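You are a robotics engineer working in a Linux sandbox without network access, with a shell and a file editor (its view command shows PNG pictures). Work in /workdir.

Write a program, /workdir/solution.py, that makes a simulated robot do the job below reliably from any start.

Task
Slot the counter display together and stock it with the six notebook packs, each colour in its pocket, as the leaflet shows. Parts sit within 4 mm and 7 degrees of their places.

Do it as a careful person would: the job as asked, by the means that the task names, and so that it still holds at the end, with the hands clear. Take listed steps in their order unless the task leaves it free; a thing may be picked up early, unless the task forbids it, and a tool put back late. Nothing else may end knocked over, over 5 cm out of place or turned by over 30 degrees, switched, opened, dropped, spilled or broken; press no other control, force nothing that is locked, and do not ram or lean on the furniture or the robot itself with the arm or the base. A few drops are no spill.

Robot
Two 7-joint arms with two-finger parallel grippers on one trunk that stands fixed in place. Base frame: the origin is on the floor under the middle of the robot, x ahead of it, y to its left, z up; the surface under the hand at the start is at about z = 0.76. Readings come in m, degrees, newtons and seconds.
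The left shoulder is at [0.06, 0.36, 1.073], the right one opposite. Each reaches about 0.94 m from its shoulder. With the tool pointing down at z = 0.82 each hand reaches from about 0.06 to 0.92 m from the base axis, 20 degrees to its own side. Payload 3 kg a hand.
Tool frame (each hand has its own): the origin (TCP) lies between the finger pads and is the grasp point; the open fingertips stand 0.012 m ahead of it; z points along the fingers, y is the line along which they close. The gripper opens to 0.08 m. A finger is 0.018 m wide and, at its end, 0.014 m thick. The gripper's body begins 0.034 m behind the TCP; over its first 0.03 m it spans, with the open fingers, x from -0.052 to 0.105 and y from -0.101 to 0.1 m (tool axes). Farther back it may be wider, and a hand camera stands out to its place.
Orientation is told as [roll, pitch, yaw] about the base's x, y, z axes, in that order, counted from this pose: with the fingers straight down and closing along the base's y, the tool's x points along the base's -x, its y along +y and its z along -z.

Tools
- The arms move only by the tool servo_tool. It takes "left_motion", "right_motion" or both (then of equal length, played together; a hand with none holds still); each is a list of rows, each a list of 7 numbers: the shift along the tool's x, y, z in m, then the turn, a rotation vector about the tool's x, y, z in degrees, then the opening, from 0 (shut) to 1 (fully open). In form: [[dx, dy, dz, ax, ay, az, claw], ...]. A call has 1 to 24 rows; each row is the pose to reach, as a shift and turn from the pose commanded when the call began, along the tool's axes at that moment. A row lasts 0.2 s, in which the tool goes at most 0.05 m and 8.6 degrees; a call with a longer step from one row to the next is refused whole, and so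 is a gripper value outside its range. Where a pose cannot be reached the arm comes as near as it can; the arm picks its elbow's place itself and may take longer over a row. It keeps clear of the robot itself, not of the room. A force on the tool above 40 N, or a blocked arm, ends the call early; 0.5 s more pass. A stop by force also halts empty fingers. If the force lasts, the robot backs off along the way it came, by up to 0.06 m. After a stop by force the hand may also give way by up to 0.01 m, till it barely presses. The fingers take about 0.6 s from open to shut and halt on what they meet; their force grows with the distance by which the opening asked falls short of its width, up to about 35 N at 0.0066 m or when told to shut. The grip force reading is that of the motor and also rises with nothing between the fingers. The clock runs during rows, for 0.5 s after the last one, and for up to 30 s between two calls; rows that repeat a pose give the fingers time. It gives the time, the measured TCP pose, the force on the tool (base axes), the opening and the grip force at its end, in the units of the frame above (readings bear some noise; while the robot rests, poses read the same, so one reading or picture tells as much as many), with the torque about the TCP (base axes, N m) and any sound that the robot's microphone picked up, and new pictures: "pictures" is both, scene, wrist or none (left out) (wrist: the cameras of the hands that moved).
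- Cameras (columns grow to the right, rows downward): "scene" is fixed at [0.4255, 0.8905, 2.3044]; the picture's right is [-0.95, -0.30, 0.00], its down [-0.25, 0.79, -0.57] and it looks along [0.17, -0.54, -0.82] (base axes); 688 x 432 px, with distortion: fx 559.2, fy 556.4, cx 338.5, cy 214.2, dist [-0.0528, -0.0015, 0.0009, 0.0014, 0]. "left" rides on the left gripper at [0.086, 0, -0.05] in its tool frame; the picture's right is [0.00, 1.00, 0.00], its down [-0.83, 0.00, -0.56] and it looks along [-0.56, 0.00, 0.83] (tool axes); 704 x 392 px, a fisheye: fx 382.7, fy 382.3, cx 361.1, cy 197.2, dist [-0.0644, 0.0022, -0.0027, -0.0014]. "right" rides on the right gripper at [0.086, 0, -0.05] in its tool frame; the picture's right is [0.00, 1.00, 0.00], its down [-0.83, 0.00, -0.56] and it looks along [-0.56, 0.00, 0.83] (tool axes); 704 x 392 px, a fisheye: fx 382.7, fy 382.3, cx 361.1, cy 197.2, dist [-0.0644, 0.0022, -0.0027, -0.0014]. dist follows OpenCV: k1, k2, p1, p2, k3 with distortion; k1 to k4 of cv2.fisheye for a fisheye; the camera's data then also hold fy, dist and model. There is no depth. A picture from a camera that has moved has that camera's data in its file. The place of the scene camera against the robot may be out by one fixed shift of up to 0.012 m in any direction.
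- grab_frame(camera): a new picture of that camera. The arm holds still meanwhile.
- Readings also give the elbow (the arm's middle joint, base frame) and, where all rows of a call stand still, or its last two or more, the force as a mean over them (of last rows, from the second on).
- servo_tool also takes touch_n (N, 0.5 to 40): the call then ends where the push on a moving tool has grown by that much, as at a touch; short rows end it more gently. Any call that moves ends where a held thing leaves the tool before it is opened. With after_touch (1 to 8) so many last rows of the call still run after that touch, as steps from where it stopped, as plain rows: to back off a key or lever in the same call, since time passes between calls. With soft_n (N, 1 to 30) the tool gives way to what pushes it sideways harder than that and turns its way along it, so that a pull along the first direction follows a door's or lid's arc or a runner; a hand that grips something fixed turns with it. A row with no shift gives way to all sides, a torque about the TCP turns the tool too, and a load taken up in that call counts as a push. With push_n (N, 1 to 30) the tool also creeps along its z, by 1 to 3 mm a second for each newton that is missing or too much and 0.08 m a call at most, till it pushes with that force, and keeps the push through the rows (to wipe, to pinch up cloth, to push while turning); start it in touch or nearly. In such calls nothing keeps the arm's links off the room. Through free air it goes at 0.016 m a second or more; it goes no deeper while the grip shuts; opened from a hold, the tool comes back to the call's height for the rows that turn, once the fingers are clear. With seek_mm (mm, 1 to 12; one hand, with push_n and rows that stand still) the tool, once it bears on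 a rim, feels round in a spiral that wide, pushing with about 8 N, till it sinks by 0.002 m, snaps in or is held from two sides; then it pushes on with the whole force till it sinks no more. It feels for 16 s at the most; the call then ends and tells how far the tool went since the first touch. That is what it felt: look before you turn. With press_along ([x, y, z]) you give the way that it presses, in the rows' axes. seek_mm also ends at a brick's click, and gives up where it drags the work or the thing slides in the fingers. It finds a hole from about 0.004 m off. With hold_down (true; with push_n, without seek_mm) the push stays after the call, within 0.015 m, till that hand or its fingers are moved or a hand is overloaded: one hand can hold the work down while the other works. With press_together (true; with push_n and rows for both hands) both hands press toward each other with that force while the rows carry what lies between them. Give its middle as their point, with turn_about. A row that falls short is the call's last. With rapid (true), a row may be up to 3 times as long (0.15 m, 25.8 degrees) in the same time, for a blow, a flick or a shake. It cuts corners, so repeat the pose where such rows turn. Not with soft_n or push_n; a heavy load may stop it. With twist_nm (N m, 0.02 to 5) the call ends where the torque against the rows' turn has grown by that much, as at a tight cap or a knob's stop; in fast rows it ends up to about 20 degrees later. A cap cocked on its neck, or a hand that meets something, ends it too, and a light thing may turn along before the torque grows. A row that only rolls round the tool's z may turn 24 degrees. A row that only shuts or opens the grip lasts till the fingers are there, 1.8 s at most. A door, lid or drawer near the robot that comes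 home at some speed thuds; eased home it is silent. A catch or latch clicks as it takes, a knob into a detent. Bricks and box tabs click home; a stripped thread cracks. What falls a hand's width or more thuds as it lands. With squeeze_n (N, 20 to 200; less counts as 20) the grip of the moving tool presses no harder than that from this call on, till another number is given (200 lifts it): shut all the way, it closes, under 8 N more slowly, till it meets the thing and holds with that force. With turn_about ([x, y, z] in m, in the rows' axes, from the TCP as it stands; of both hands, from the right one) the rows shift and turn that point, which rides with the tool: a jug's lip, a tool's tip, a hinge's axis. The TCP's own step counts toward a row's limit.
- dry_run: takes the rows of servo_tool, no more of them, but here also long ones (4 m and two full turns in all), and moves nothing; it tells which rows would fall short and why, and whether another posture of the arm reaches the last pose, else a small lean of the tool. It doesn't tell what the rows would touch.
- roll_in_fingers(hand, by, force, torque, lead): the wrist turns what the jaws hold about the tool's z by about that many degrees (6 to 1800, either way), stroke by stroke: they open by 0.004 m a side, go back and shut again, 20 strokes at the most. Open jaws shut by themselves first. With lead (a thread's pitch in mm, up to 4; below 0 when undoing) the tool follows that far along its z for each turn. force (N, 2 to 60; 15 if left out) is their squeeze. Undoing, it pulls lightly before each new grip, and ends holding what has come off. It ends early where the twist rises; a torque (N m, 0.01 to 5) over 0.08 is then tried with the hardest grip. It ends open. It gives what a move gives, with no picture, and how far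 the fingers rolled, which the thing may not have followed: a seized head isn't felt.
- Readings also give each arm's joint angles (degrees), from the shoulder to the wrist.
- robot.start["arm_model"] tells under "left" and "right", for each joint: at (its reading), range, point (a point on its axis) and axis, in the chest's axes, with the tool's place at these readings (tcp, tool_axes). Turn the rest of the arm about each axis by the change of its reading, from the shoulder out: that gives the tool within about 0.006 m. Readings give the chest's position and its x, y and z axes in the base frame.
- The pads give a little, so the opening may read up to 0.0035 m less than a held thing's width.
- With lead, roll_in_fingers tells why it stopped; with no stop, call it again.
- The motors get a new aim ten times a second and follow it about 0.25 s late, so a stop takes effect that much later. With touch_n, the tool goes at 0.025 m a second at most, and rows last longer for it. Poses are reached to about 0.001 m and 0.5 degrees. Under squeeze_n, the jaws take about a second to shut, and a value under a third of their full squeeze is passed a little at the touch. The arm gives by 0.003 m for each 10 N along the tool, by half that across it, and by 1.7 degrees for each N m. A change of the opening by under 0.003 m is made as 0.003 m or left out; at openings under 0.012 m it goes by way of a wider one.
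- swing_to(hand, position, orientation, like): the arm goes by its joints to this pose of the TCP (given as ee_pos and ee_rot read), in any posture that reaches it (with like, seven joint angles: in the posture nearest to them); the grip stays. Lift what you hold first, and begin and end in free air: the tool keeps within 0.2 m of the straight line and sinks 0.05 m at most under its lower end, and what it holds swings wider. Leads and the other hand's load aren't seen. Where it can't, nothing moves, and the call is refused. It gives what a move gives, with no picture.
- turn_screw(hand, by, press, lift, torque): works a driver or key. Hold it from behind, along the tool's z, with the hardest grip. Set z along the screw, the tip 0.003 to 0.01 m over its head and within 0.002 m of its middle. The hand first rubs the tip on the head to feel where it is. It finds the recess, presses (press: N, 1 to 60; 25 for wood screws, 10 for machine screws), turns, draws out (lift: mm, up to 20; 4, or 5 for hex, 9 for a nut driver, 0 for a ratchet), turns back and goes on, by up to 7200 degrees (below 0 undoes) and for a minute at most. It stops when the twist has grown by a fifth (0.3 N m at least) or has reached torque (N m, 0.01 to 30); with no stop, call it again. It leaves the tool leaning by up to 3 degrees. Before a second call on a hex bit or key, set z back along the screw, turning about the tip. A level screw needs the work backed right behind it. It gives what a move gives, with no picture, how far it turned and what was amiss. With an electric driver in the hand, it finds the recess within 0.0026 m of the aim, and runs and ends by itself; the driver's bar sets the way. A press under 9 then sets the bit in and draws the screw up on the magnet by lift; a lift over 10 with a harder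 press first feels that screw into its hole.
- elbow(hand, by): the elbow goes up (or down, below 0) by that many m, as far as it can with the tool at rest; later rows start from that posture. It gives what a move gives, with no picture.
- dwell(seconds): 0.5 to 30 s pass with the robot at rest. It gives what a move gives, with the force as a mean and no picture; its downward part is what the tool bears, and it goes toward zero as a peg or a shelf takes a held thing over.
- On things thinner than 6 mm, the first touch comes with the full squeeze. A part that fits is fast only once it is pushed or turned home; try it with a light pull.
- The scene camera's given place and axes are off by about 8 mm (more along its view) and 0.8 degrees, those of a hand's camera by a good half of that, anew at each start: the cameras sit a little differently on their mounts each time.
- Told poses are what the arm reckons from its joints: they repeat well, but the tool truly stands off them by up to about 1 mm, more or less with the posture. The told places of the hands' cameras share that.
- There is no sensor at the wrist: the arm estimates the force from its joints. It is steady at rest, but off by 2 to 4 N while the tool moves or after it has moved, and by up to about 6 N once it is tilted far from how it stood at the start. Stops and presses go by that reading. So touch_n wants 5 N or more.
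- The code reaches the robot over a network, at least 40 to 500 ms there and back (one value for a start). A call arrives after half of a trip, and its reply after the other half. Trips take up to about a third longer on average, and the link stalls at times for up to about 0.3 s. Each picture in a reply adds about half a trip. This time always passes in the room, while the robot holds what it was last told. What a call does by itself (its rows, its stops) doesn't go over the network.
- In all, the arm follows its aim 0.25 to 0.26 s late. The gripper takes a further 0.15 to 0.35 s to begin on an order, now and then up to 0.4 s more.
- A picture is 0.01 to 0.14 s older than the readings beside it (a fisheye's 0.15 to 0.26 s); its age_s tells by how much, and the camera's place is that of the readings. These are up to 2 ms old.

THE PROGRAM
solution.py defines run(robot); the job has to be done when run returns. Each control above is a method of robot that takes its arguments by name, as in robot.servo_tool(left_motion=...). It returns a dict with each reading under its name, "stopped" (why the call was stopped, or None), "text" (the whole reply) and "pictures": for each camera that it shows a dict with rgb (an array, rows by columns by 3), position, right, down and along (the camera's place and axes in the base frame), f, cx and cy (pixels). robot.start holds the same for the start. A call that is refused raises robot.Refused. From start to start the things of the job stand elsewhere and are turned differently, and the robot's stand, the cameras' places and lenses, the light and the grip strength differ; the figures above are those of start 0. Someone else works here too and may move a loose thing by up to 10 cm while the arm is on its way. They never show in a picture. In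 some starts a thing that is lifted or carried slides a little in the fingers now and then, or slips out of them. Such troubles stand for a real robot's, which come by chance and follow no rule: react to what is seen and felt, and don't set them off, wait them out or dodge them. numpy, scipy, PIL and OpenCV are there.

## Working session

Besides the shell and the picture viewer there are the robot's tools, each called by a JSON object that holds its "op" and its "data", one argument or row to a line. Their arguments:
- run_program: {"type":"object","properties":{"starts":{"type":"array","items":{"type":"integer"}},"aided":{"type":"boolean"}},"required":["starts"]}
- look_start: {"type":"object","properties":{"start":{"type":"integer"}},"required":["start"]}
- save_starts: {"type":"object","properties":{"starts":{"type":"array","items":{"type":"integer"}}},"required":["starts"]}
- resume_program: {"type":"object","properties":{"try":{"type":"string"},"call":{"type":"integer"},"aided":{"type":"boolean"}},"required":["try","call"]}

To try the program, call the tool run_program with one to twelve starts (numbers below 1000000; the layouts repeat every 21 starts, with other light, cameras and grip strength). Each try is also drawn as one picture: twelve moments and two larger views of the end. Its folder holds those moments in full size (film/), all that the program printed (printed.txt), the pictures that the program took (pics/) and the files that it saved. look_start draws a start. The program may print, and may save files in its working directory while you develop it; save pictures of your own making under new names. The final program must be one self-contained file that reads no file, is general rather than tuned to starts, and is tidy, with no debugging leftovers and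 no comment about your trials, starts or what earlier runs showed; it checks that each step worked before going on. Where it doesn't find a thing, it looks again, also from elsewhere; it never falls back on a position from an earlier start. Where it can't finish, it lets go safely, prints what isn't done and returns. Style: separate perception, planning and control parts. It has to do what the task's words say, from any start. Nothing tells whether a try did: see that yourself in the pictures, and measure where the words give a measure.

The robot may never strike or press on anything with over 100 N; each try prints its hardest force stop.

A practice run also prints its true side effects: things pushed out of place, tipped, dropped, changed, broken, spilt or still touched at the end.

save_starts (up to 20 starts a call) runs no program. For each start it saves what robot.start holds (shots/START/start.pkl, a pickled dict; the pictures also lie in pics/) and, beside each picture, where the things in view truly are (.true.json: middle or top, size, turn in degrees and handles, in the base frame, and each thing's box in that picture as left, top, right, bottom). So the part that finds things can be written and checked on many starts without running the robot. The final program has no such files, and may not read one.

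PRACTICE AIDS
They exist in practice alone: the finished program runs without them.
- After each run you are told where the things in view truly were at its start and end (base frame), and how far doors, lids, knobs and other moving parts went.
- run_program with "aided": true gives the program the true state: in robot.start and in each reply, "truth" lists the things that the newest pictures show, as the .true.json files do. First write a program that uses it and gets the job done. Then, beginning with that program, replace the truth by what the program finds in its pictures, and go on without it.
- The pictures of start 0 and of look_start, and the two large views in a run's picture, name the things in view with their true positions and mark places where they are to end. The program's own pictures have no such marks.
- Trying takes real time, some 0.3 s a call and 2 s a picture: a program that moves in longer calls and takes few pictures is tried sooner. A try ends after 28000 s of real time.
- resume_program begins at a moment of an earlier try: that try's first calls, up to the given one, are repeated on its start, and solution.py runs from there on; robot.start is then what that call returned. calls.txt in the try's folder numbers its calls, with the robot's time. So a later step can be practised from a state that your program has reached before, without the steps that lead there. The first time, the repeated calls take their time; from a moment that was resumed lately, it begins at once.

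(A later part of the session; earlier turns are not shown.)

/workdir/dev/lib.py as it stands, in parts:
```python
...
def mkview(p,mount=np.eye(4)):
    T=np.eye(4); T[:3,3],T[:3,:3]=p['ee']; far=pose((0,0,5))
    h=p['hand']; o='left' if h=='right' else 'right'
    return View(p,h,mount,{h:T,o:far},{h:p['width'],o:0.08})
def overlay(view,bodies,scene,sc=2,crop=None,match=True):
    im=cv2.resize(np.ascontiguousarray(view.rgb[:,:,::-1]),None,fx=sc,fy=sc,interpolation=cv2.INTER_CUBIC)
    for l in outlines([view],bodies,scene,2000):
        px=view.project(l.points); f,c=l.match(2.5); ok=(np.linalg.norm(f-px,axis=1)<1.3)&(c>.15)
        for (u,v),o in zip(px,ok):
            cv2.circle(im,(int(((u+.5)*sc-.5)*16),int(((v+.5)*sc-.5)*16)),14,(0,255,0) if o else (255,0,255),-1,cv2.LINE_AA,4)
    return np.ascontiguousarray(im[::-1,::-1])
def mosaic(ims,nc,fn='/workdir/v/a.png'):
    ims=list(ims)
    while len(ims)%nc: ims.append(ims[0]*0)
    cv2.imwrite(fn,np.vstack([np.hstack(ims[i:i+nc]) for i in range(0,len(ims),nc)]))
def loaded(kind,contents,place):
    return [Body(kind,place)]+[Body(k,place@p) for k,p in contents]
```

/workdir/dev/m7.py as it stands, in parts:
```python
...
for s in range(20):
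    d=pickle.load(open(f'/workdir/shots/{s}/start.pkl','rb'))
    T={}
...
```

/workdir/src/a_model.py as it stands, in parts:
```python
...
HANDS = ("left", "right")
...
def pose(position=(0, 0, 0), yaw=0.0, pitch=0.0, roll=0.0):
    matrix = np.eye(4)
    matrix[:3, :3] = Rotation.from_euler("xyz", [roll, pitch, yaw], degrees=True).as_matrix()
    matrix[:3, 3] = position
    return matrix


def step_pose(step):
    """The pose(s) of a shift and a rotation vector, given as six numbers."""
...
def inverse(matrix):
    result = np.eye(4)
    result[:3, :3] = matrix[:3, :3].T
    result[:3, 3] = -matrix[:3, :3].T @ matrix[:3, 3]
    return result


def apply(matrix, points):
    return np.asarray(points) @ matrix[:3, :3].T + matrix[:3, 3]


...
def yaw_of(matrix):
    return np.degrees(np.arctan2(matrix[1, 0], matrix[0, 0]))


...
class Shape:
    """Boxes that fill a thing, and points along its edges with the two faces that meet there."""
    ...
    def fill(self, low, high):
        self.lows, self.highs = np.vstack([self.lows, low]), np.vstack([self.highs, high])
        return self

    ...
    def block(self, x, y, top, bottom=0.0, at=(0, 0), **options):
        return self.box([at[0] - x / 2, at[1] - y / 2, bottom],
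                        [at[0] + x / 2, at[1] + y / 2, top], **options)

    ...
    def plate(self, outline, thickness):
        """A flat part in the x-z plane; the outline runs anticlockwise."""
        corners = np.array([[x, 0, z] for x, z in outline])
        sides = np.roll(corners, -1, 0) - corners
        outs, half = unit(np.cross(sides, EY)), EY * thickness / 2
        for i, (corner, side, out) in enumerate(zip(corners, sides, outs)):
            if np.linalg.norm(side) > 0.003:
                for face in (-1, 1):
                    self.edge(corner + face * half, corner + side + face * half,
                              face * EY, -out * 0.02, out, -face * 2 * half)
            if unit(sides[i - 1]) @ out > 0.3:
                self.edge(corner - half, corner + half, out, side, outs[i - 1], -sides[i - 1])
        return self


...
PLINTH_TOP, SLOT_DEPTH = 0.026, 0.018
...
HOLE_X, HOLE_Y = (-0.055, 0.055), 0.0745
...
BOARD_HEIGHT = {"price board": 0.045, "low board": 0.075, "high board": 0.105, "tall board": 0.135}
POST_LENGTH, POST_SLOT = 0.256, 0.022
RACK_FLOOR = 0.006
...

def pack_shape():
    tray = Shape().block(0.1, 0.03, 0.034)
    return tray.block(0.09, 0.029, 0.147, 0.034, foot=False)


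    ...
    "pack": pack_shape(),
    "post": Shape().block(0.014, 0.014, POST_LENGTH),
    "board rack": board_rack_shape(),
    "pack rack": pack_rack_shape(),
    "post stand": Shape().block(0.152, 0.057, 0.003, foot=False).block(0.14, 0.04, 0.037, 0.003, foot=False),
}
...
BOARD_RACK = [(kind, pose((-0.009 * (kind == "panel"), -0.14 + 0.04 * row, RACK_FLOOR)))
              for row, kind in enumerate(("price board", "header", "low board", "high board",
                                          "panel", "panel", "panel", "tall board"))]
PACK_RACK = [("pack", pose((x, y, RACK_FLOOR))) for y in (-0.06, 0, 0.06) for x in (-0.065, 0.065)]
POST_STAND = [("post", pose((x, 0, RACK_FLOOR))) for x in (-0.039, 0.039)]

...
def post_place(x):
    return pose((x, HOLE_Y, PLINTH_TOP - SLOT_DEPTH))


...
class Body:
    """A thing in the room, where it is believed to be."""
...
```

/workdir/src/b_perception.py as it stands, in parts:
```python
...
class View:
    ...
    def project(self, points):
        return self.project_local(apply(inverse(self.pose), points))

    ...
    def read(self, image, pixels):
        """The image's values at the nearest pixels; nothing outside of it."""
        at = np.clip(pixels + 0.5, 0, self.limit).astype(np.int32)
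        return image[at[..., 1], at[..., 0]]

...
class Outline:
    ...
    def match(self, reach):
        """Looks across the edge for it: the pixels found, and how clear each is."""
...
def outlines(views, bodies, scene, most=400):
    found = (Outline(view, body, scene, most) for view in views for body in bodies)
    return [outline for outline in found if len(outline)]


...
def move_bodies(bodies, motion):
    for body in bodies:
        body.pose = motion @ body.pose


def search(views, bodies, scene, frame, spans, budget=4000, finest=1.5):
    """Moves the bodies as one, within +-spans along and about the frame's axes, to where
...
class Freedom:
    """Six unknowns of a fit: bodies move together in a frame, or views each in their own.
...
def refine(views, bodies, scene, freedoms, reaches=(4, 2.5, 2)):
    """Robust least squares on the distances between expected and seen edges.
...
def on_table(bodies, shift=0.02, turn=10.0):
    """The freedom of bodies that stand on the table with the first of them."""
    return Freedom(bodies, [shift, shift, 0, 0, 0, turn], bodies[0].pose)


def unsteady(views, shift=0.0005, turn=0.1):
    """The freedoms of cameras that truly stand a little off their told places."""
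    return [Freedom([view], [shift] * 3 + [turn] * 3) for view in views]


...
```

```bash
cd /workdir; cat dev/t1.py; cat solution.py; cat dev/show.py; cat shots/0/pics/000_scene.true.json | head -c 5000; ls runs/005_start0 runs/005_start0/pics
```

```text
from lib import *
d=pickle.load(open('/workdir/runs/005_start0/shots.pkl','rb'))
M={h:step_pose(np.r_[x[:3],np.degrees(x[3:])]) for h in HANDS for x in [np.load(f'he0_{h}.npy')]}
V={n:mkview(p,M[p['hand']]) for n,p in d.items()}
pl=[Body('plinth',pose((.7474,-.0621,.76),136.3))]
br=loaded('board rack',BOARD_RACK,pose((.76,.265,.76),-90))
pr=loaded('pack rack',PACK_RACK,pose((.750,-.373,.76),-85))
ps=loaded('post stand',POST_STAND,pose((.8945,-.357,.76),-87))
scene=pl+br+pr+ps
for g,ns in ((ps,['C','k2','k3','k4','k5','k5b']),(pr,['B','C','k0','k1','k2','k3','k5b']),(br,['A_l','B_l','r2','r3','r4'])):
    vs=[V[n] for n in ns]; t=time.time()
    print(search(vs,g,scene,g[0].pose,[.01,.01,0,0,0,4]),time.time()-t)
    refine(vs,g,scene,[on_table(g)]+unsteady(vs))
    print(g[0].pose[:3,3],yaw_of(g[0].pose),time.time()-t)
    fr=[Freedom([b],[.003,.003,.003,1,1,1],pose(b.middle,yaw_of(b.pose))) for b in g]
    refine(vs,g,scene,fr+unsteady(vs,.0002,.05))
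    for b,f in zip(g,fr): print('  ',b.kind,(f.moved*[1e3,1e3,1e3,1,1,1]).round(2),np.round(support(vs,[b],scene),2))
mosaic([overlay(V[n],scene,scene,1.4) for n in ('k4','k5b','k0','k1','r2','B_l')],2)
import numpy as np, cv2, pickle
from scipy.spatial.transform import Rotation as Rot
np.set_printoptions(precision=4,suppress=True,linewidth=200)
R0=np.diag([-1.,1,-1])
def rpy2R(rpy): return Rot.from_euler('xyz',rpy,degrees=True).as_matrix()@R0
class Bot:
    def __init__(s,robot):
        s.r=robot; s.last=robot.start; s.shots={}
        s.open={h:s.last[h+'_gripper_width']/0.08 for h in ('left','right')}
        s.cmd={h:s.pose(h) for h in ('left','right')}
    def pose(s,h): return np.array(s.last[h+'_ee_pos']),rpy2R(s.last[h+'_ee_rot'])
    def move(s,h,p=None,R=None,op=None,step=0.045,astep=8,hold=0,quiet=False,**kw):
        p0,Rr=s.cmd[h]
        p=p0 if p is None else np.array(p,float); R=Rr if R is None else R
        if op is not None: s.open[h]=op
        for _ in range(4):
            p0,Rr=s.cmd[h]
            d=Rr.T@(p-p0); rv=Rot.from_matrix(Rr.T@R).as_rotvec(degrees=True)
            n=max(1,int(np.ceil(max(np.linalg.norm(d)/step,np.linalg.norm(rv)/astep))))
            fr=[min(1,(i+1)/n) for i in range(min(n+hold,24))]
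            rows=[[*(d*f),*(rv*f),min(1,s.open[h])] for f in fr]
            s.last=s.r.servo_tool(**{h+'_motion':[[float(x) for x in r] for r in rows]},**kw)
            s.cmd[h]=(p0+Rr@d*fr[-1],Rr@Rot.from_rotvec(rv*fr[-1],degrees=True).as_matrix())
            if s.last['stopped']: print('STOP',s.last['stopped']); s.cmd[h]=s.pose(h); break
            if n<=24: break
        p0,Rr=s.pose(h)
        if np.linalg.norm(p0-s.cmd[h][0])>0.005 or 'push_n' in kw: s.cmd[h]=s.pose(h)
        if not quiet: print(h,'at',p0,s.last[h+'_ee_rot'],'err',np.round((p-p0)*1000,1),np.round(Rot.from_matrix(R@Rr.T).as_rotvec(degrees=True),1),'F',s.last[h+'_contact_force'],'w',s.last[h+'_gripper_width'],s.last[h+'_gripper_force'],'t',s.last['time_s'])
        return s.last
    def shot(s,h,name):
        r=s.r.grab_frame(camera=h); p=dict(r['pictures'][h]); s.shots[name]=p
        if h!='scene': p.update(hand=h,ee=s.pose(h),width=s.last[h+'_gripper_width'],q=s.last[h+'_joint angles'])
        return p
    def save(s,fn='shots.pkl'): pickle.dump(s.shots,open(fn,'wb'))
def run(robot):
    b=Bot(robot)
    def look(h,name,p,rpy):
        b.move(h,p,rpy2R(rpy),hold=1,quiet=True); b.shot(h,name)
    b.move('left',[0.42,0.30,1.12],quiet=True)
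    look('right','A',[0.40,-0.2,1.12],[0,0,0])
    look('left','A_l',[0.40,0.22,1.12],[0,0,0])
    look('right','B',[0.62,-0.22,1.12],[0,0,0])
    look('left','B_l',[0.60,0.25,1.12],[0,0,0])
    look('right','C',[0.76,-0.36,1.13],[0,-10,0])
    if abs(robot.start['left_ee_pos'][0]-0.5962)<1e-3:
        look('right','k2',[0.76,-0.24,1.08],[0,0,-80])
        look('right','k3',[0.76,-0.52,1.08],[0,0,80])
        look('right','k4',[0.80,-0.38,1.10],[0,-25,0])
        look('right','k5',[0.84,-0.26,1.08],[0,-20,-50])
        look('right','k5b',[0.84,-0.24,0.98],[0,-20,-60])
        b.move('right',[0.8,-0.24,1.1],rpy2R([0,-10,-50]),quiet=True)
        b.move('right',[0.6,-0.36,1.1],rpy2R([0,0,0]),quiet=True)
        look('right','k0',[0.58,-0.38,0.97],[0,0,0])
        look('right','k1',[0.70,-0.17,0.92],[0,0,-90])
        look('left','r2',[0.68,0.46,0.95],[0,0,-90])
        look('left','r3',[0.80,0.46,0.97],[0,0,-90])
        look('left','r4',[0.55,0.42,0.93],[0,0,-50])
    b.save()
import sys,pickle,cv2,numpy as np
d=pickle.load(open(sys.argv[1],'rb')); out=sys.argv[2]; sc=float(sys.argv[3]); nc=int(sys.argv[4])
ims=[]
for n in sys.argv[5:]:
    im=np.ascontiguousarray(d[n]['rgb'][::-1,::-1,::-1]) if d[n].get('model')=='fisheye' else d[n]['rgb'][:,:,::-1]
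    im=cv2.resize(im,None,fx=sc,fy=sc,interpolation=cv2.INTER_CUBIC); cv2.putText(im,n,(5,20),0,0.6,(0,255,255),2); ims.append(im)
while len(ims)%nc: ims.append(ims[0]*0)
cv2.imwrite(out,np.vstack([np.hstack(ims[i:i+nc]) for i in range(0,len(ims),nc)]))
{"time_s": 0.0, "things": [{"name": "display plinth", "centre": [0.747, -0.062, 0.773], "size": [0.27, 0.193, 0.026], "yaw": 136.0, "tilt": 0, "foot_top_z": [0.76, 0.786], "box": [287, 178, 350, 263]}, {"name": "stepped side panel", "centre": [0.78, 0.274, 0.842], "size": [0.14, 0.004, 0.153], "yaw": -90.0, "tilt": 0, "foot_top_z": [0.766, 0.919], "box": [274, 263, 294, 328]}, {"name": "stepped side panel", "centre": [0.82, 0.274, 0.842], "size": [0.14, 0.004, 0.153], "yaw": -90.0, "tilt": 0, "foot_top_z": [0.766, 0.919], "box": [262, 260, 282, 325]}, {"name": "stepped side panel", "centre": [0.86, 0.274, 0.842], "size": [0.14, 0.004, 0.153], "yaw": -90.0, "tilt": 0, "foot_top_z": [0.766, 0.919], "box": [248, 256, 269, 321]}, {"name": "price board", "centre": [0.62, 0.265, 0.788], "size": [0.25, 0.004, 0.045], "yaw": -90.0, "tilt": 0, "foot_top_z": [0.766, 0.811], "box": [323, 284, 351, 361]}, {"name": "low cross board", "centre": [0.7, 0.265, 0.803], "size": [0.25, 0.004, 0.075], "yaw": -90.0, "tilt": 0, "foot_top_z": [0.766, 0.841], "box": [295, 269, 325, 352]}, {"name": "high cross board", "centre": [0.74, 0.265, 0.818], "size": [0.25, 0.004, 0.105], "yaw": -90.0, "tilt": 0, "foot_top_z": [0.766, 0.871], "box": [281, 257, 313, 348]}, {"name": "tall cross board", "centre": [0.9, 0.265, 0.833], "size": [0.25, 0.004, 0.135], "yaw": -90.0, "tilt": 0, "foot_top_z": [0.766, 0.901], "box": [224, 238, 265, 331]}, {"name": "low riser", "centre": [0.542, 0.264, 0.775], "size": [0.101, 0.03, 0.03], "yaw": 112.0, "tilt": 0, "foot_top_z":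 [0.76, 0.79], "box": [357, 309, 371, 346]}, {"name": "low riser", "centre": [0.481, 0.075, 0.775], "size": [0.101, 0.03, 0.03], "yaw": 63.0, "tilt": 0, "foot_top_z": [0.76, 0.79], "box": [385, 263, 415, 293]}, {"name": "tall riser", "centre": [0.506, -0.312, 0.79], "size": [0.101, 0.03, 0.06], "yaw": -153.0, "tilt": 0, "foot_top_z": [0.76, 0.82], "box": [406, 167, 438, 188]}, {"name": "tall riser", "centre": [0.435, -0.107, 0.79], "size": [0.101, 0.03, 0.06], "yaw": -162.0, "tilt": 0, "foot_top_z": [0.76, 0.82], "box": [415, 227, 446, 240]}, {"name": "blue notebook pack", "centre": [0.756, -0.438, 0.839], "size": [0.1, 0.03, 0.147], "yaw": -85.0, "tilt": 0, "foot_top_z": [0.766, 0.913], "box": [356, 100, 369, 148]}, {"name": "orange notebook pack", "centre": [0.804, -0.303, 0.839], "size": [0.1, 0.03, 0.147], "yaw": -85.0, "tilt": 0, "foot_top_z": [0.766, 0.913], "box": [330, 124, 344, 173]}, {"name": "red notebook pack", "centre": [0.684, -0.314, 0.839], "size": [0.1, 0.03, 0.147], "yaw": -85.0, "tilt": 0, "foot_top_z": [0.766, 0.913], "box": [364, 130, 380, 179]}, {"name": "green notebook pack", "centre": [0.816, -0.432, 0.839], "size": [0.1, 0.03, 0.147], "yaw": -85.0, "tilt": 0, "foot_top_z": [0.766, 0.913], "box": [339, 98, 353, 145]}]}runs/005_start0:
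calls.txt
film
film.png
pics
printed.txt
shots.pkl
solution.py

runs/005_start0/pics:
000_left.json
000_left.png
000_right.json
000_right.png
000_scene.json
000_scene.png
003_right.json
003_right.png
006_left.json
006_left.png
008_right.json
008_right.png
010_left.json
010_left.png
013_right.json
013_right.png
016_right.json
016_right.png
019_right.json
019_right.png
021_right.json
021_right.png
024_right.json
024_right.png
026_right.json
026_right.png
031_right.json
031_right.png
034_right.json
034_right.png
036_left.json
036_left.png
039_left.json
039_left.png
041_left.json
041_left.png
```

View /workdir/start0/pics/000_scene.png

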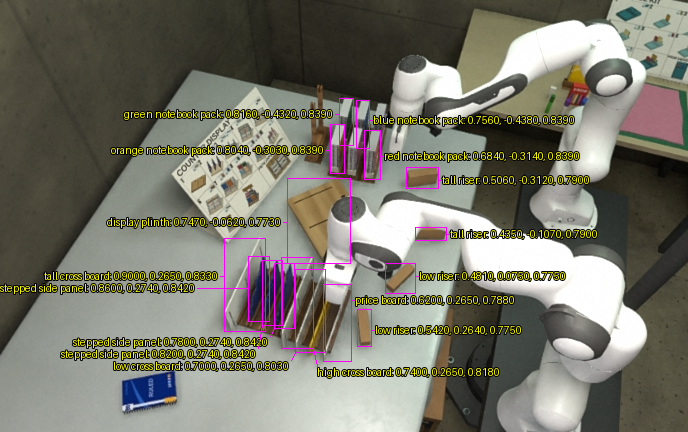

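```bash
cd /workdir; python dev/show.py runs/005_start0/shots.pkl v/a.png 1.3 2 k2 k3 k4 k5 k5b C
```

```text
(no output)
```

View /workdir/v/a.png

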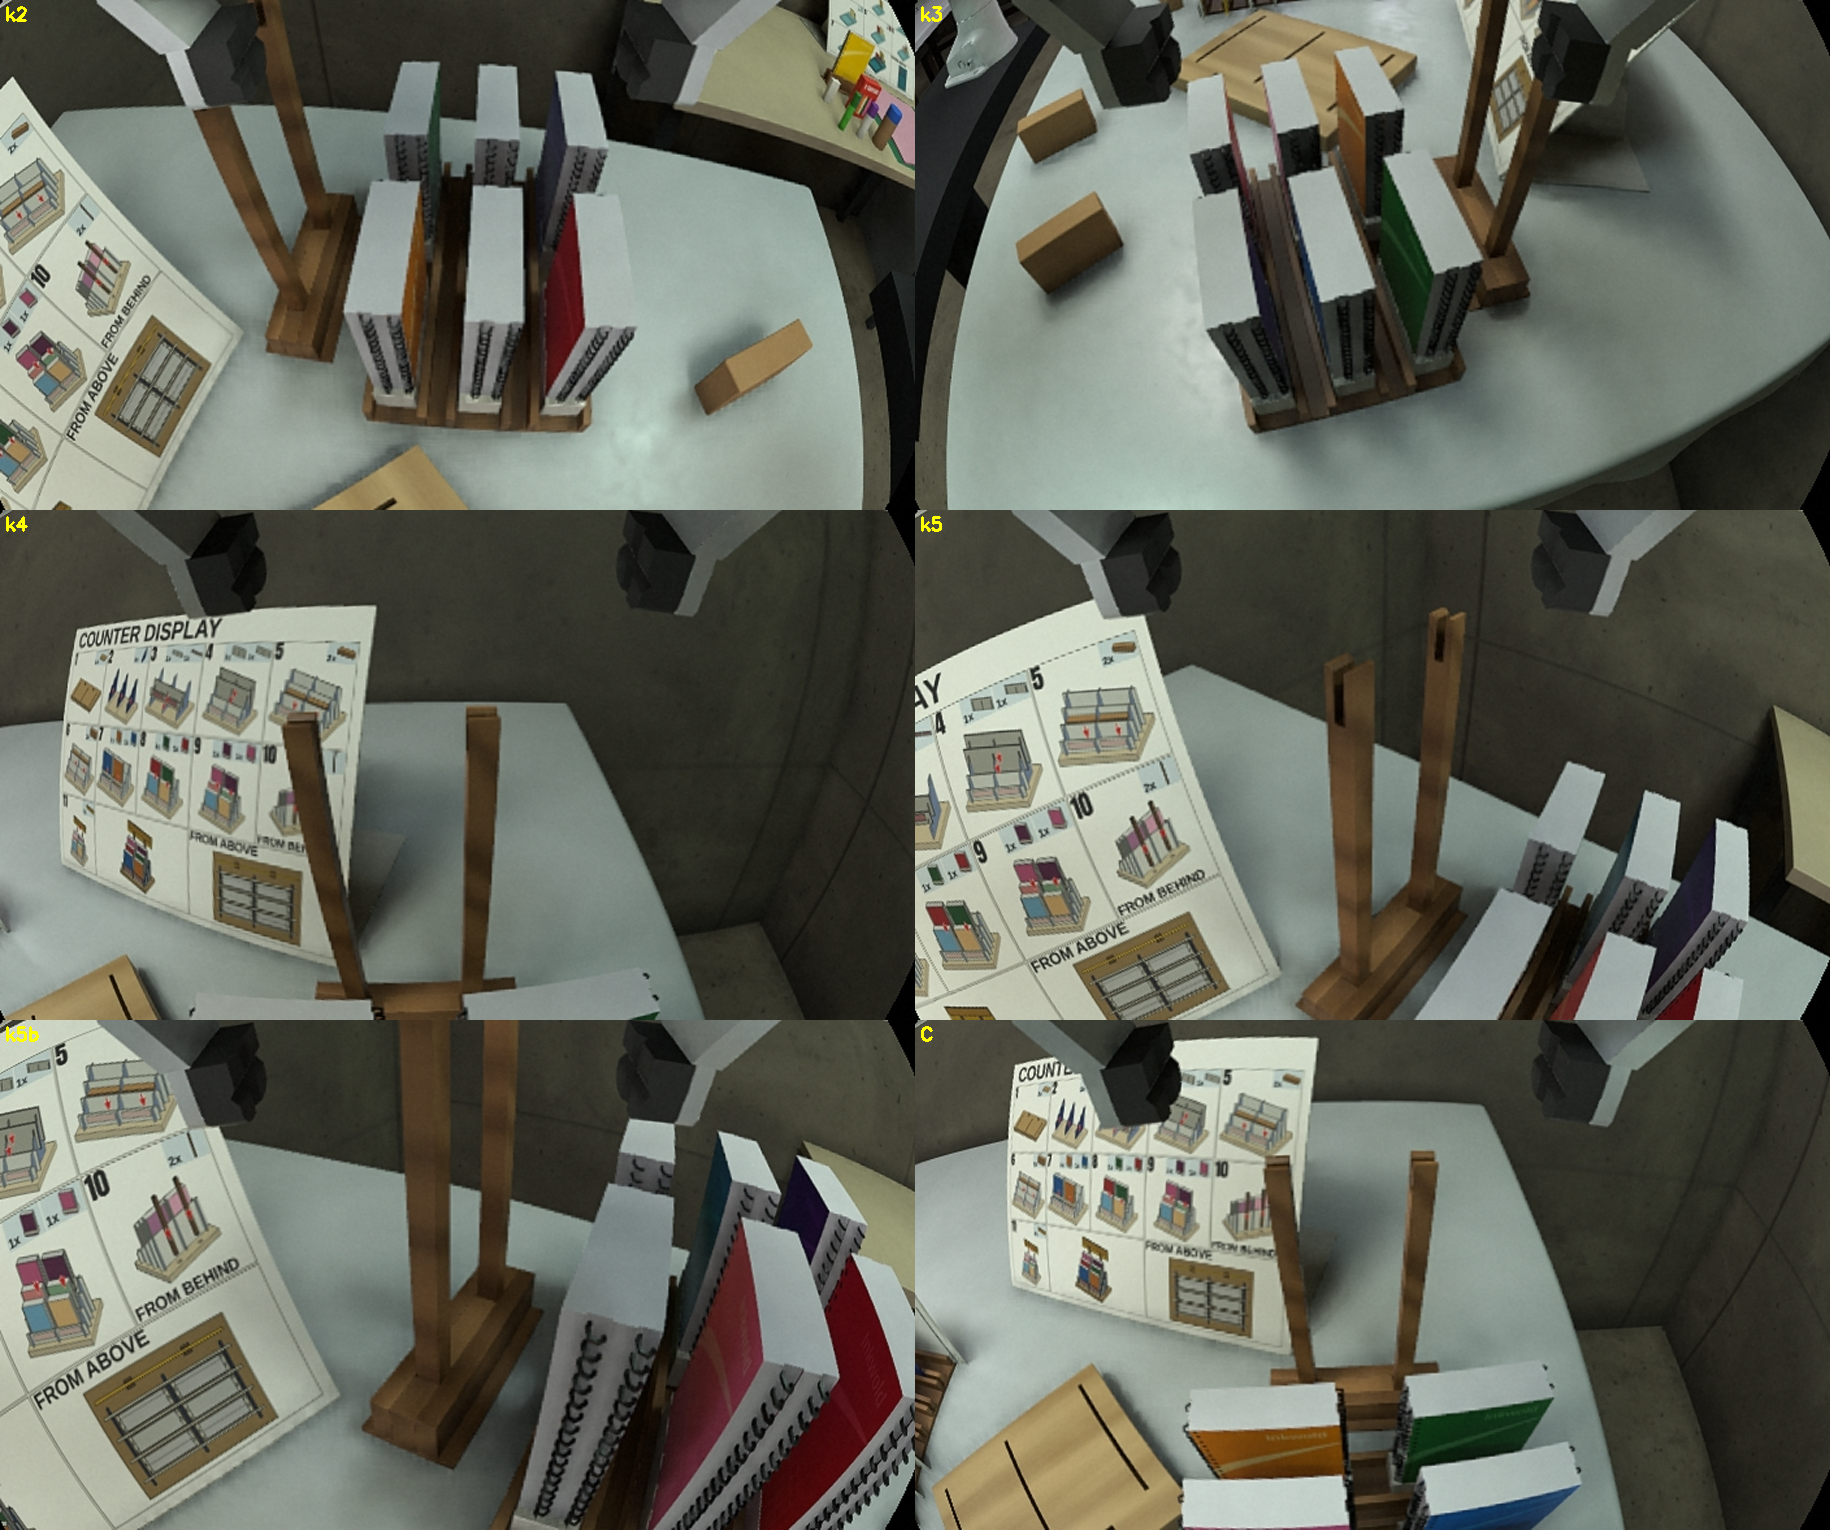

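```bash
cd /workdir/dev; cat > pfit.py <<'EOF'
from lib import *
from scipy.optimize import least_squares
def pfit(views,build,x0,scene,reaches=(6,4,3,2,2),prior=None):
    x=np.array(x0,float)
    for reach in reaches:
        bodies=build(x); lines=outlines(views,bodies,scene+bodies,3000)
        M=[l.match(reach) for l in lines]
        idx=[np.array([np.argmin(np.linalg.norm(l.body.shape.edges[:,0]-p,axis=1)) for p in l.local]) for l in lines]
        bi=[bodies.index(l.body) for l in lines]
        def pix(xx):
            bs=build(xx); return np.concatenate([((l.view.project(apply(bs[b].pose,bs[b].shape.edges[i,0]))-f)*l.normals).sum(1) for l,b,i,(f,c) in zip(lines,bi,idx,M)])
        r0=pix(x); J=np.stack([(pix(x+np.eye(len(x))[k]*1e-7)-r0)/1e-7 for k in range(len(x))],1)
        c=np.concatenate([m[1] for m in M]); dx=np.zeros(len(x))
        for it in range(5):
            r=r0+J@dx; w=c/(1+(r/(0.3*reach))**2)
            N=J.T@(J*w[:,None])+np.diag(1/np.array(prior)**2); dx=np.linalg.solve(N,-J.T@(w*r0))
        x=x+dx
    return x,np.sqrt(np.diag(np.linalg.inv(N)))
EOF
cat > t2.py <<'EOF'
from pfit import *
d=pickle.load(open('/workdir/runs/005_start0/shots.pkl','rb'))
M={h:step_pose(np.r_[x[:3],np.degrees(x[3:])]) for h in HANDS for x in [np.load(f'he0_{h}.npy')]}
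V={n:mkview(p,M[p['hand']]) for n,p in d.items()}
pr=loaded('pack rack',PACK_RACK,pose((.750,-.373,.76),-85))
vs=[V[n] for n in ['C','k2','k3','k4','k5','k5b']]
refine(vs,pr,pr,[on_table(pr)]+unsteady(vs))
def post(a,b,L,sl,sw=0.0048):
    t=b/2; s=Shape(); bev=0.0012
    s.plate([(-t,0),(t,0),(t,L),(sw/2+bev,L),(sw/2,L-bev),(sw/2,L-sl),(-sw/2,L-sl),(-sw/2,L-bev),(-sw/2-bev,L),(-t,L)],a)
    s.fill([-t,-a/2,0],[t,a/2,L-sl]).fill([-t,-a/2,L-sl],[-sw/2,a/2,L]).fill([sw/2,-a/2,L-sl],[t,a/2,L])
    return s
def build(x):
    P=pose((x[0],x[1],.76),x[2])
    st=Body('post stand',P,Shape().block(x[3],x[4],x[5],foot=False).block(x[6],x[7],x[8],x[5],foot=False))
    ps=[Body('post',P@pose((s*x[9],0,0.006),90),post(x[10],x[11],x[12],x[13])) for s in (-1,1)]
    return [st]+ps
x0=[.8928,-.3551,-87.4,.152,.057,.003,.14,.04,.037,.04,.015,.015,.2551,.0221]
x,s=pfit(vs,build,x0,pr,prior=[.01,.01,3]+[.005]*11)
print(x);print(s)
b=build(x)
ims=[overlay(V[n],b,b+pr,3) for n in ('k5','k5b','k2','k3')]
mosaic([ims[0][150:1176,800:1400],ims[1][150:1176,750:1350],ims[2][0:1026,350:950],ims[3][0:1026,1050:1650]],4)
EOF
python t2.py
```

```text
[  0.8945  -0.3559 -87.0743   0.1491   0.0597   0.0041   0.1501   0.0398   0.0335   0.0401   0.0136   0.0137   0.253    0.0203]
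[0.0001 0.     0.0523 0.001  0.0007 0.0006 0.0003 0.0001 0.0002 0.0001 0.0002 0.0001 0.0004 0.0016]
```

View /workdir/v/a.png

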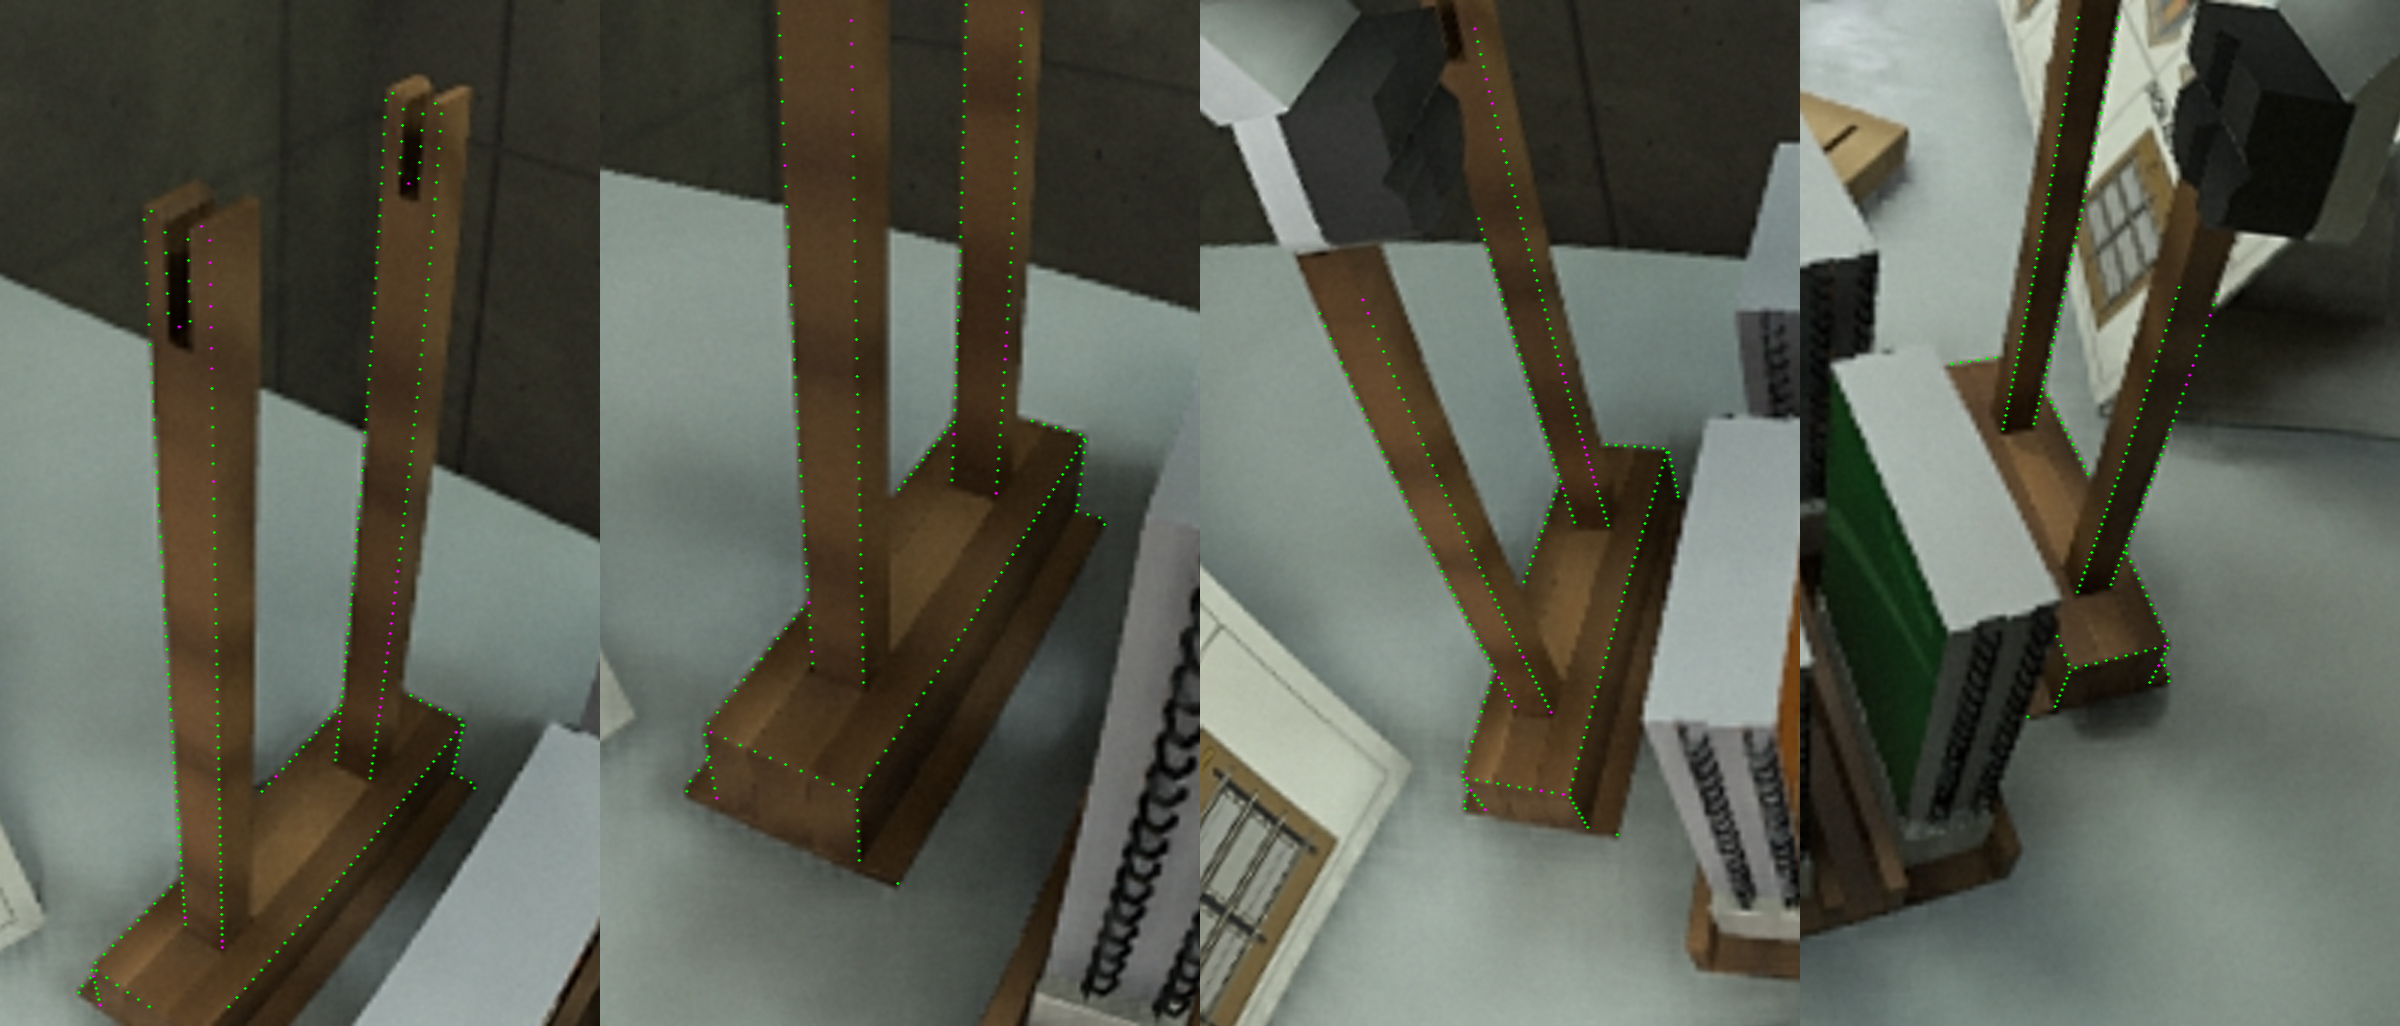

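```bash
cd /workdir; sed -i 's/outs, half = unit(np.cross(sides, EY))/outs, half = unit(np.cross(EY, sides))/' src/a_model.py; cd dev; sed -i 's/^x0=.*/x0=[.8945,-.3559,-87.07,.15,.06,.005,.15,.04,.0335,.04,.014,.014,.2551,.0241]/' t2.py; python t2.py
```

```text
[  0.8946  -0.356  -87.1058   0.1493   0.0596   0.0039   0.15     0.0399   0.0332   0.0401   0.0131   0.0138   0.2534   0.0247]
[0.     0.     0.041  0.0011 0.0007 0.0006 0.0003 0.0001 0.0001 0.     0.0001 0.0001 0.0001 0.0005]
```

View /workdir/v/a.png

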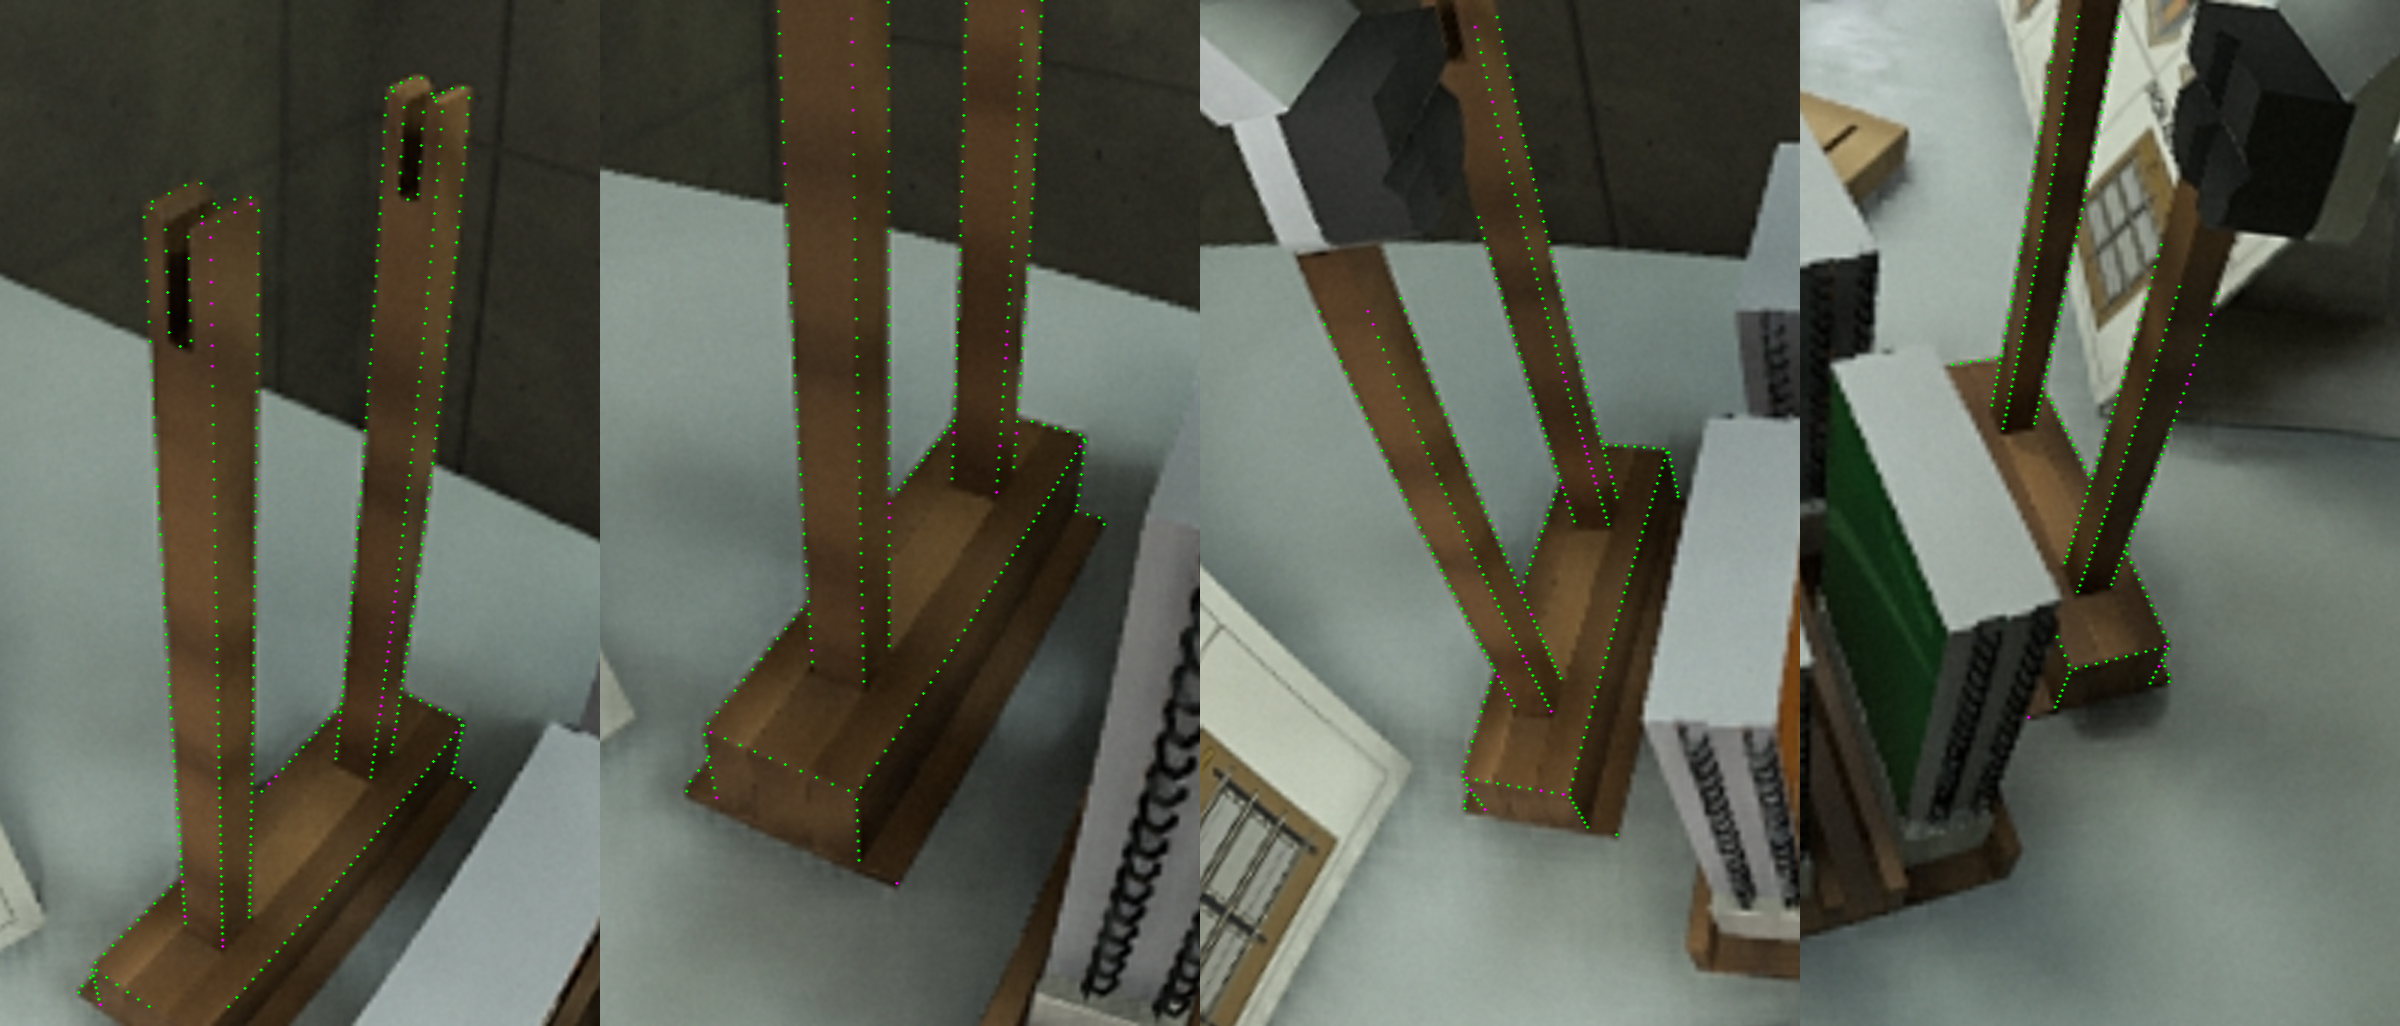

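```bash
cd /workdir; python - <<'EOF'
s=open('src/a_model.py').read()
s=s.replace("POST_LENGTH, POST_SLOT = 0.256, 0.022","POST_SIDE, POST_LENGTH, POST_SLOT = 0.014, 0.2535, 0.025")
s=s.replace('''def pack_shape():''','''def post_shape():
    """Its slot runs along its y."""
    half, slot, bevel, top, floor = POST_SIDE / 2, 0.0024, 0.0012, POST_LENGTH, POST_LENGTH - POST_SLOT
    side = [(half, 0), (half, top), (slot + bevel, top), (slot, top - bevel), (slot, floor)]
    shape = Shape().plate(side + [(-x, z) for x, z in reversed(side)], POST_SIDE)
    shape.fill([-half, -half, 0], [half, half, floor])
    return shape.fill([-half, -half, floor], [-slot, half, top]).fill([slot, -half, floor], [half, half, top])


def pack_shape():''')
s=s.replace('"post": Shape().block(0.014, 0.014, POST_LENGTH),','"post": post_shape(),')
s=s.replace('Shape().block(0.152, 0.057, 0.003, foot=False).block(0.14, 0.04, 0.037, 0.003, foot=False)','Shape().block(0.15, 0.06, 0.005, foot=False).block(0.15, 0.04, 0.0335, 0.005, foot=False)')
s=s.replace('[("post", pose((x, 0, RACK_FLOOR))) for x in (-0.039, 0.039)]','[("post", pose((x, 0, RACK_FLOOR), yaw=90)) for x in (-0.04, 0.04)]')
s=s.replace('return pose((x, HOLE_Y, PLINTH_TOP - SLOT_DEPTH))','return pose((x, HOLE_Y, PLINTH_TOP - SLOT_DEPTH), yaw=90)')
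open('src/a_model.py','w').write(s)
EOF
cd dev; cat > lay.py <<'EOF'
from lib import *
import json
class SView(View):
    def project_local(self,l):
        z=np.maximum(l[...,2],1e-3); xy=l[...,:2]/z[...,None]; r2=(xy**2).sum(-1); k=self.dist
        return xy*(1+k[0]*r2+k[1]*r2*r2)[...,None]*self.focus+self.centre
    def shows(self,p,border=3): return np.all((p>=border)&(p<=self.limit-border),axis=-1)
out={}; ims=[]
for s in range(20):
    st=pickle.load(open(f'/workdir/shots/{s}/start.pkl','rb'))
    T=json.load(open(glob.glob(f'/workdir/shots/{s}/pics/*scene.true.json')[0]))['things']
    for f in glob.glob(f'/workdir/shots/{s}/pics/*t.true.json'):
        for t in json.load(open(f))['things']:
            if not any(np.allclose(t['centre'],u['centre']) for u in T): T.append(t)
    g=lambda n:[t for t in T if t['name']==n]
    P=lambda t:pose((*t['centre'][:2],.76),t['yaw'])
    L={'plinth':P(g('display plinth')[0])}
    a,b=g('price board')[0],g('tall cross board')[0]
    d=np.subtract(b['centre'],a['centre']); L['board rack']=pose((*(np.add(a['centre'],b['centre'])/2)[:2],.76),np.degrees(np.arctan2(d[1],d[0]))-90)
    a,b=g('red notebook pack')[0],g('green notebook pack')[0]
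    L['pack rack']=pose((*(np.add(a['centre'],b['centre'])/2)[:2],.76),a['yaw'])
    cols={c:apply(inverse(L['pack rack']),g(c+' notebook pack')[0]['centre'])[:2].round(2) for c in ('red','green','blue','orange')}
    L['risers']=[(n,P(t)) for n in ('low riser','tall riser') for t in g(n)]
    far=pose((0,0,9)); v=SView(st['pictures']['scene'],'left',np.eye(4),{h:far for h in HANDS},{h:.08 for h in HANDS})
    sc=[Body('plinth',L['plinth'])]+loaded('board rack',BOARD_RACK,L['board rack'])+loaded('pack rack',PACK_RACK,L['pack rack'])+[Body(*r) for r in L['risers']]
    search([v],sc,sc,pose((.7,0,.8)),[.035,.035,0,0,0,1.5]); D=sc[0].pose@inverse(L['plinth'])
    for b_ in sc: b_.pose=inverse(D)@b_.pose
    v.pose=inverse(D)@v.pose
    refine([v],sc,sc,[Freedom([v],[.01]*3+[.5]*3)],(3,2,2))
    ps=loaded('post stand',POST_STAND,np.eye(4))
    starts=[pose((x,y,.76),yw) for x in (.86,.94,1.02) for y in L['pack rack'][1,3]+np.array([-.12,-.04,.04,.12]) for yw in (-120,-90,-60)]
    res=[]
    for s0 in starts:
        move_bodies(ps,s0@inverse(ps[0].pose)); res.append((search([v],ps,sc+ps,s0,[.04,.04,0,0,0,15],budget=3000),ps[0].pose))
    scr,best=max(res,key=lambda r:r[0]); move_bodies(ps,best@inverse(ps[0].pose)); refine([v],ps,sc+ps,[on_table(ps)],(2,2))
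    L['post stand']=ps[0].pose; out[s]=L
    f=lambda M:'(%.3f %6.3f %4.0f)'%(M[0,3],M[1,3],yaw_of(M))
    print(s,*[f(L[k]) for k in ('plinth','board rack','pack rack','post stand')],'%.2f'%scr,'rel',(apply(inverse(L['pack rack']),ps[0].pose[:3,3])[:2]).round(3))
    o=overlay(v,ps,sc+ps,2)[::-1,::-1]; u,w=(v.project(ps[1].middle)*2).astype(int)
    o=cv2.copyMakeBorder(np.ascontiguousarray(o),120,120,120,120,0); ims.append(o[w:w+240,u:u+240])
pickle.dump(out,open('layouts.pkl','wb')); mosaic(ims,7)
EOF
time python lay.py
```

```text
0 (0.747 -0.062  136) (0.760  0.265  -90) (0.750 -0.373  -85) (0.838 -0.377  -46) 0.77 rel [0.011 0.088]
1 (0.770 -0.082  -88) (0.765  0.244  -98) (0.738 -0.371  -84) (0.981 -0.395 -105) 0.73 rel [0.049 0.239]
2 (0.783 -0.077   85) (0.745  0.258  -96) (0.711 -0.388  -91) (0.887 -0.378  -78) 1.18 rel [-0.013  0.176]
3 (0.769 -0.138  -85) (0.756  0.252  -92) (0.744 -0.454  -85) (0.939 -0.437  -68) 1.07 rel [0.    0.196]
4 (0.751  0.049  -89) (0.763  0.331  -88) (0.732 -0.265  -95) (0.872 -0.314  -90) 1.04 rel [0.036 0.144]
5 (0.760 -0.041   -2) (0.768  0.334  -81) (0.745 -0.325  -93) (0.900 -0.342  -99) 1.08 rel [0.009 0.156]
6 (0.771 -0.084 -117) (0.762  0.239  -84) (0.754 -0.423  -85) (0.886 -0.363 -135) 1.32 rel [-0.049  0.137]
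7 (0.759 -0.048  -78) (0.734  0.262  -90) (0.763 -0.425  -89) (0.919 -0.446 -110) 1.35 rel [0.024 0.155]
8 (0.764 -0.004  -87) (0.768  0.313  -85) (0.754 -0.353  -88) (0.937 -0.293  -91) 1.05 rel [-0.054  0.184]
9 (0.766 -0.052  -78) (0.764  0.258  -91) (0.730 -0.404 -109) (0.888 -0.460 -127) 0.87 rel [0.002 0.168]
10 (0.780  0.068  -76) (0.765  0.394  -88) (0.736 -0.267 -105) (0.925 -0.288  -88) 0.88 rel [-0.029  0.188]
11 (0.808 -0.111   93) (0.762  0.222  -92) (0.731 -0.409  -91) (0.899 -0.374  -62) 0.93 rel [-0.038  0.167]
12 (0.788  0.036 -100) (0.766  0.371  -86) (0.743 -0.296  -91) (0.966 -0.251  -64) 1.00 rel [-0.049  0.223]
13 (0.747  0.031  -91) (0.733  0.388  -87) (0.714 -0.287  -81) (0.956 -0.286 -110) 1.08 rel [0.037 0.239]
14 (0.796  0.044  -77) (0.753  0.358  -89) (0.719 -0.255  -92) (0.888 -0.271  -81) 1.19 rel [0.011 0.17 ]
15 (0.740 -0.065  -88) (0.762  0.260  -82) (0.724 -0.425 -100) (0.861 -0.337  -78) 0.75 rel [-0.11   0.121]
16 (0.771 -0.140  -96) (0.766  0.247  -95) (0.709 -0.445  -84) (0.907 -0.420  -67) 0.98 rel [-0.004  0.2  ]
17 (0.749  0.058  -31) (0.760  0.365  -90) (0.739 -0.273  -92) (0.939 -0.266  -99) 0.91 rel [-0.013  0.2  ]
18 (0.807  0.066  -91) (0.732  0.401 -101) (0.735 -0.289  -87) (0.993 -0.298  -55) 0.97 rel [0.022 0.257]
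19 (0.777 -0.108  -89) (0.766  0.219  -96) (0.745 -0.453  -84) (0.903 -0.422 -102) 1.12 rel [-0.014  0.16 ]
real	0m26.570s
user	0m26.417s
sys	0m0.248s
```

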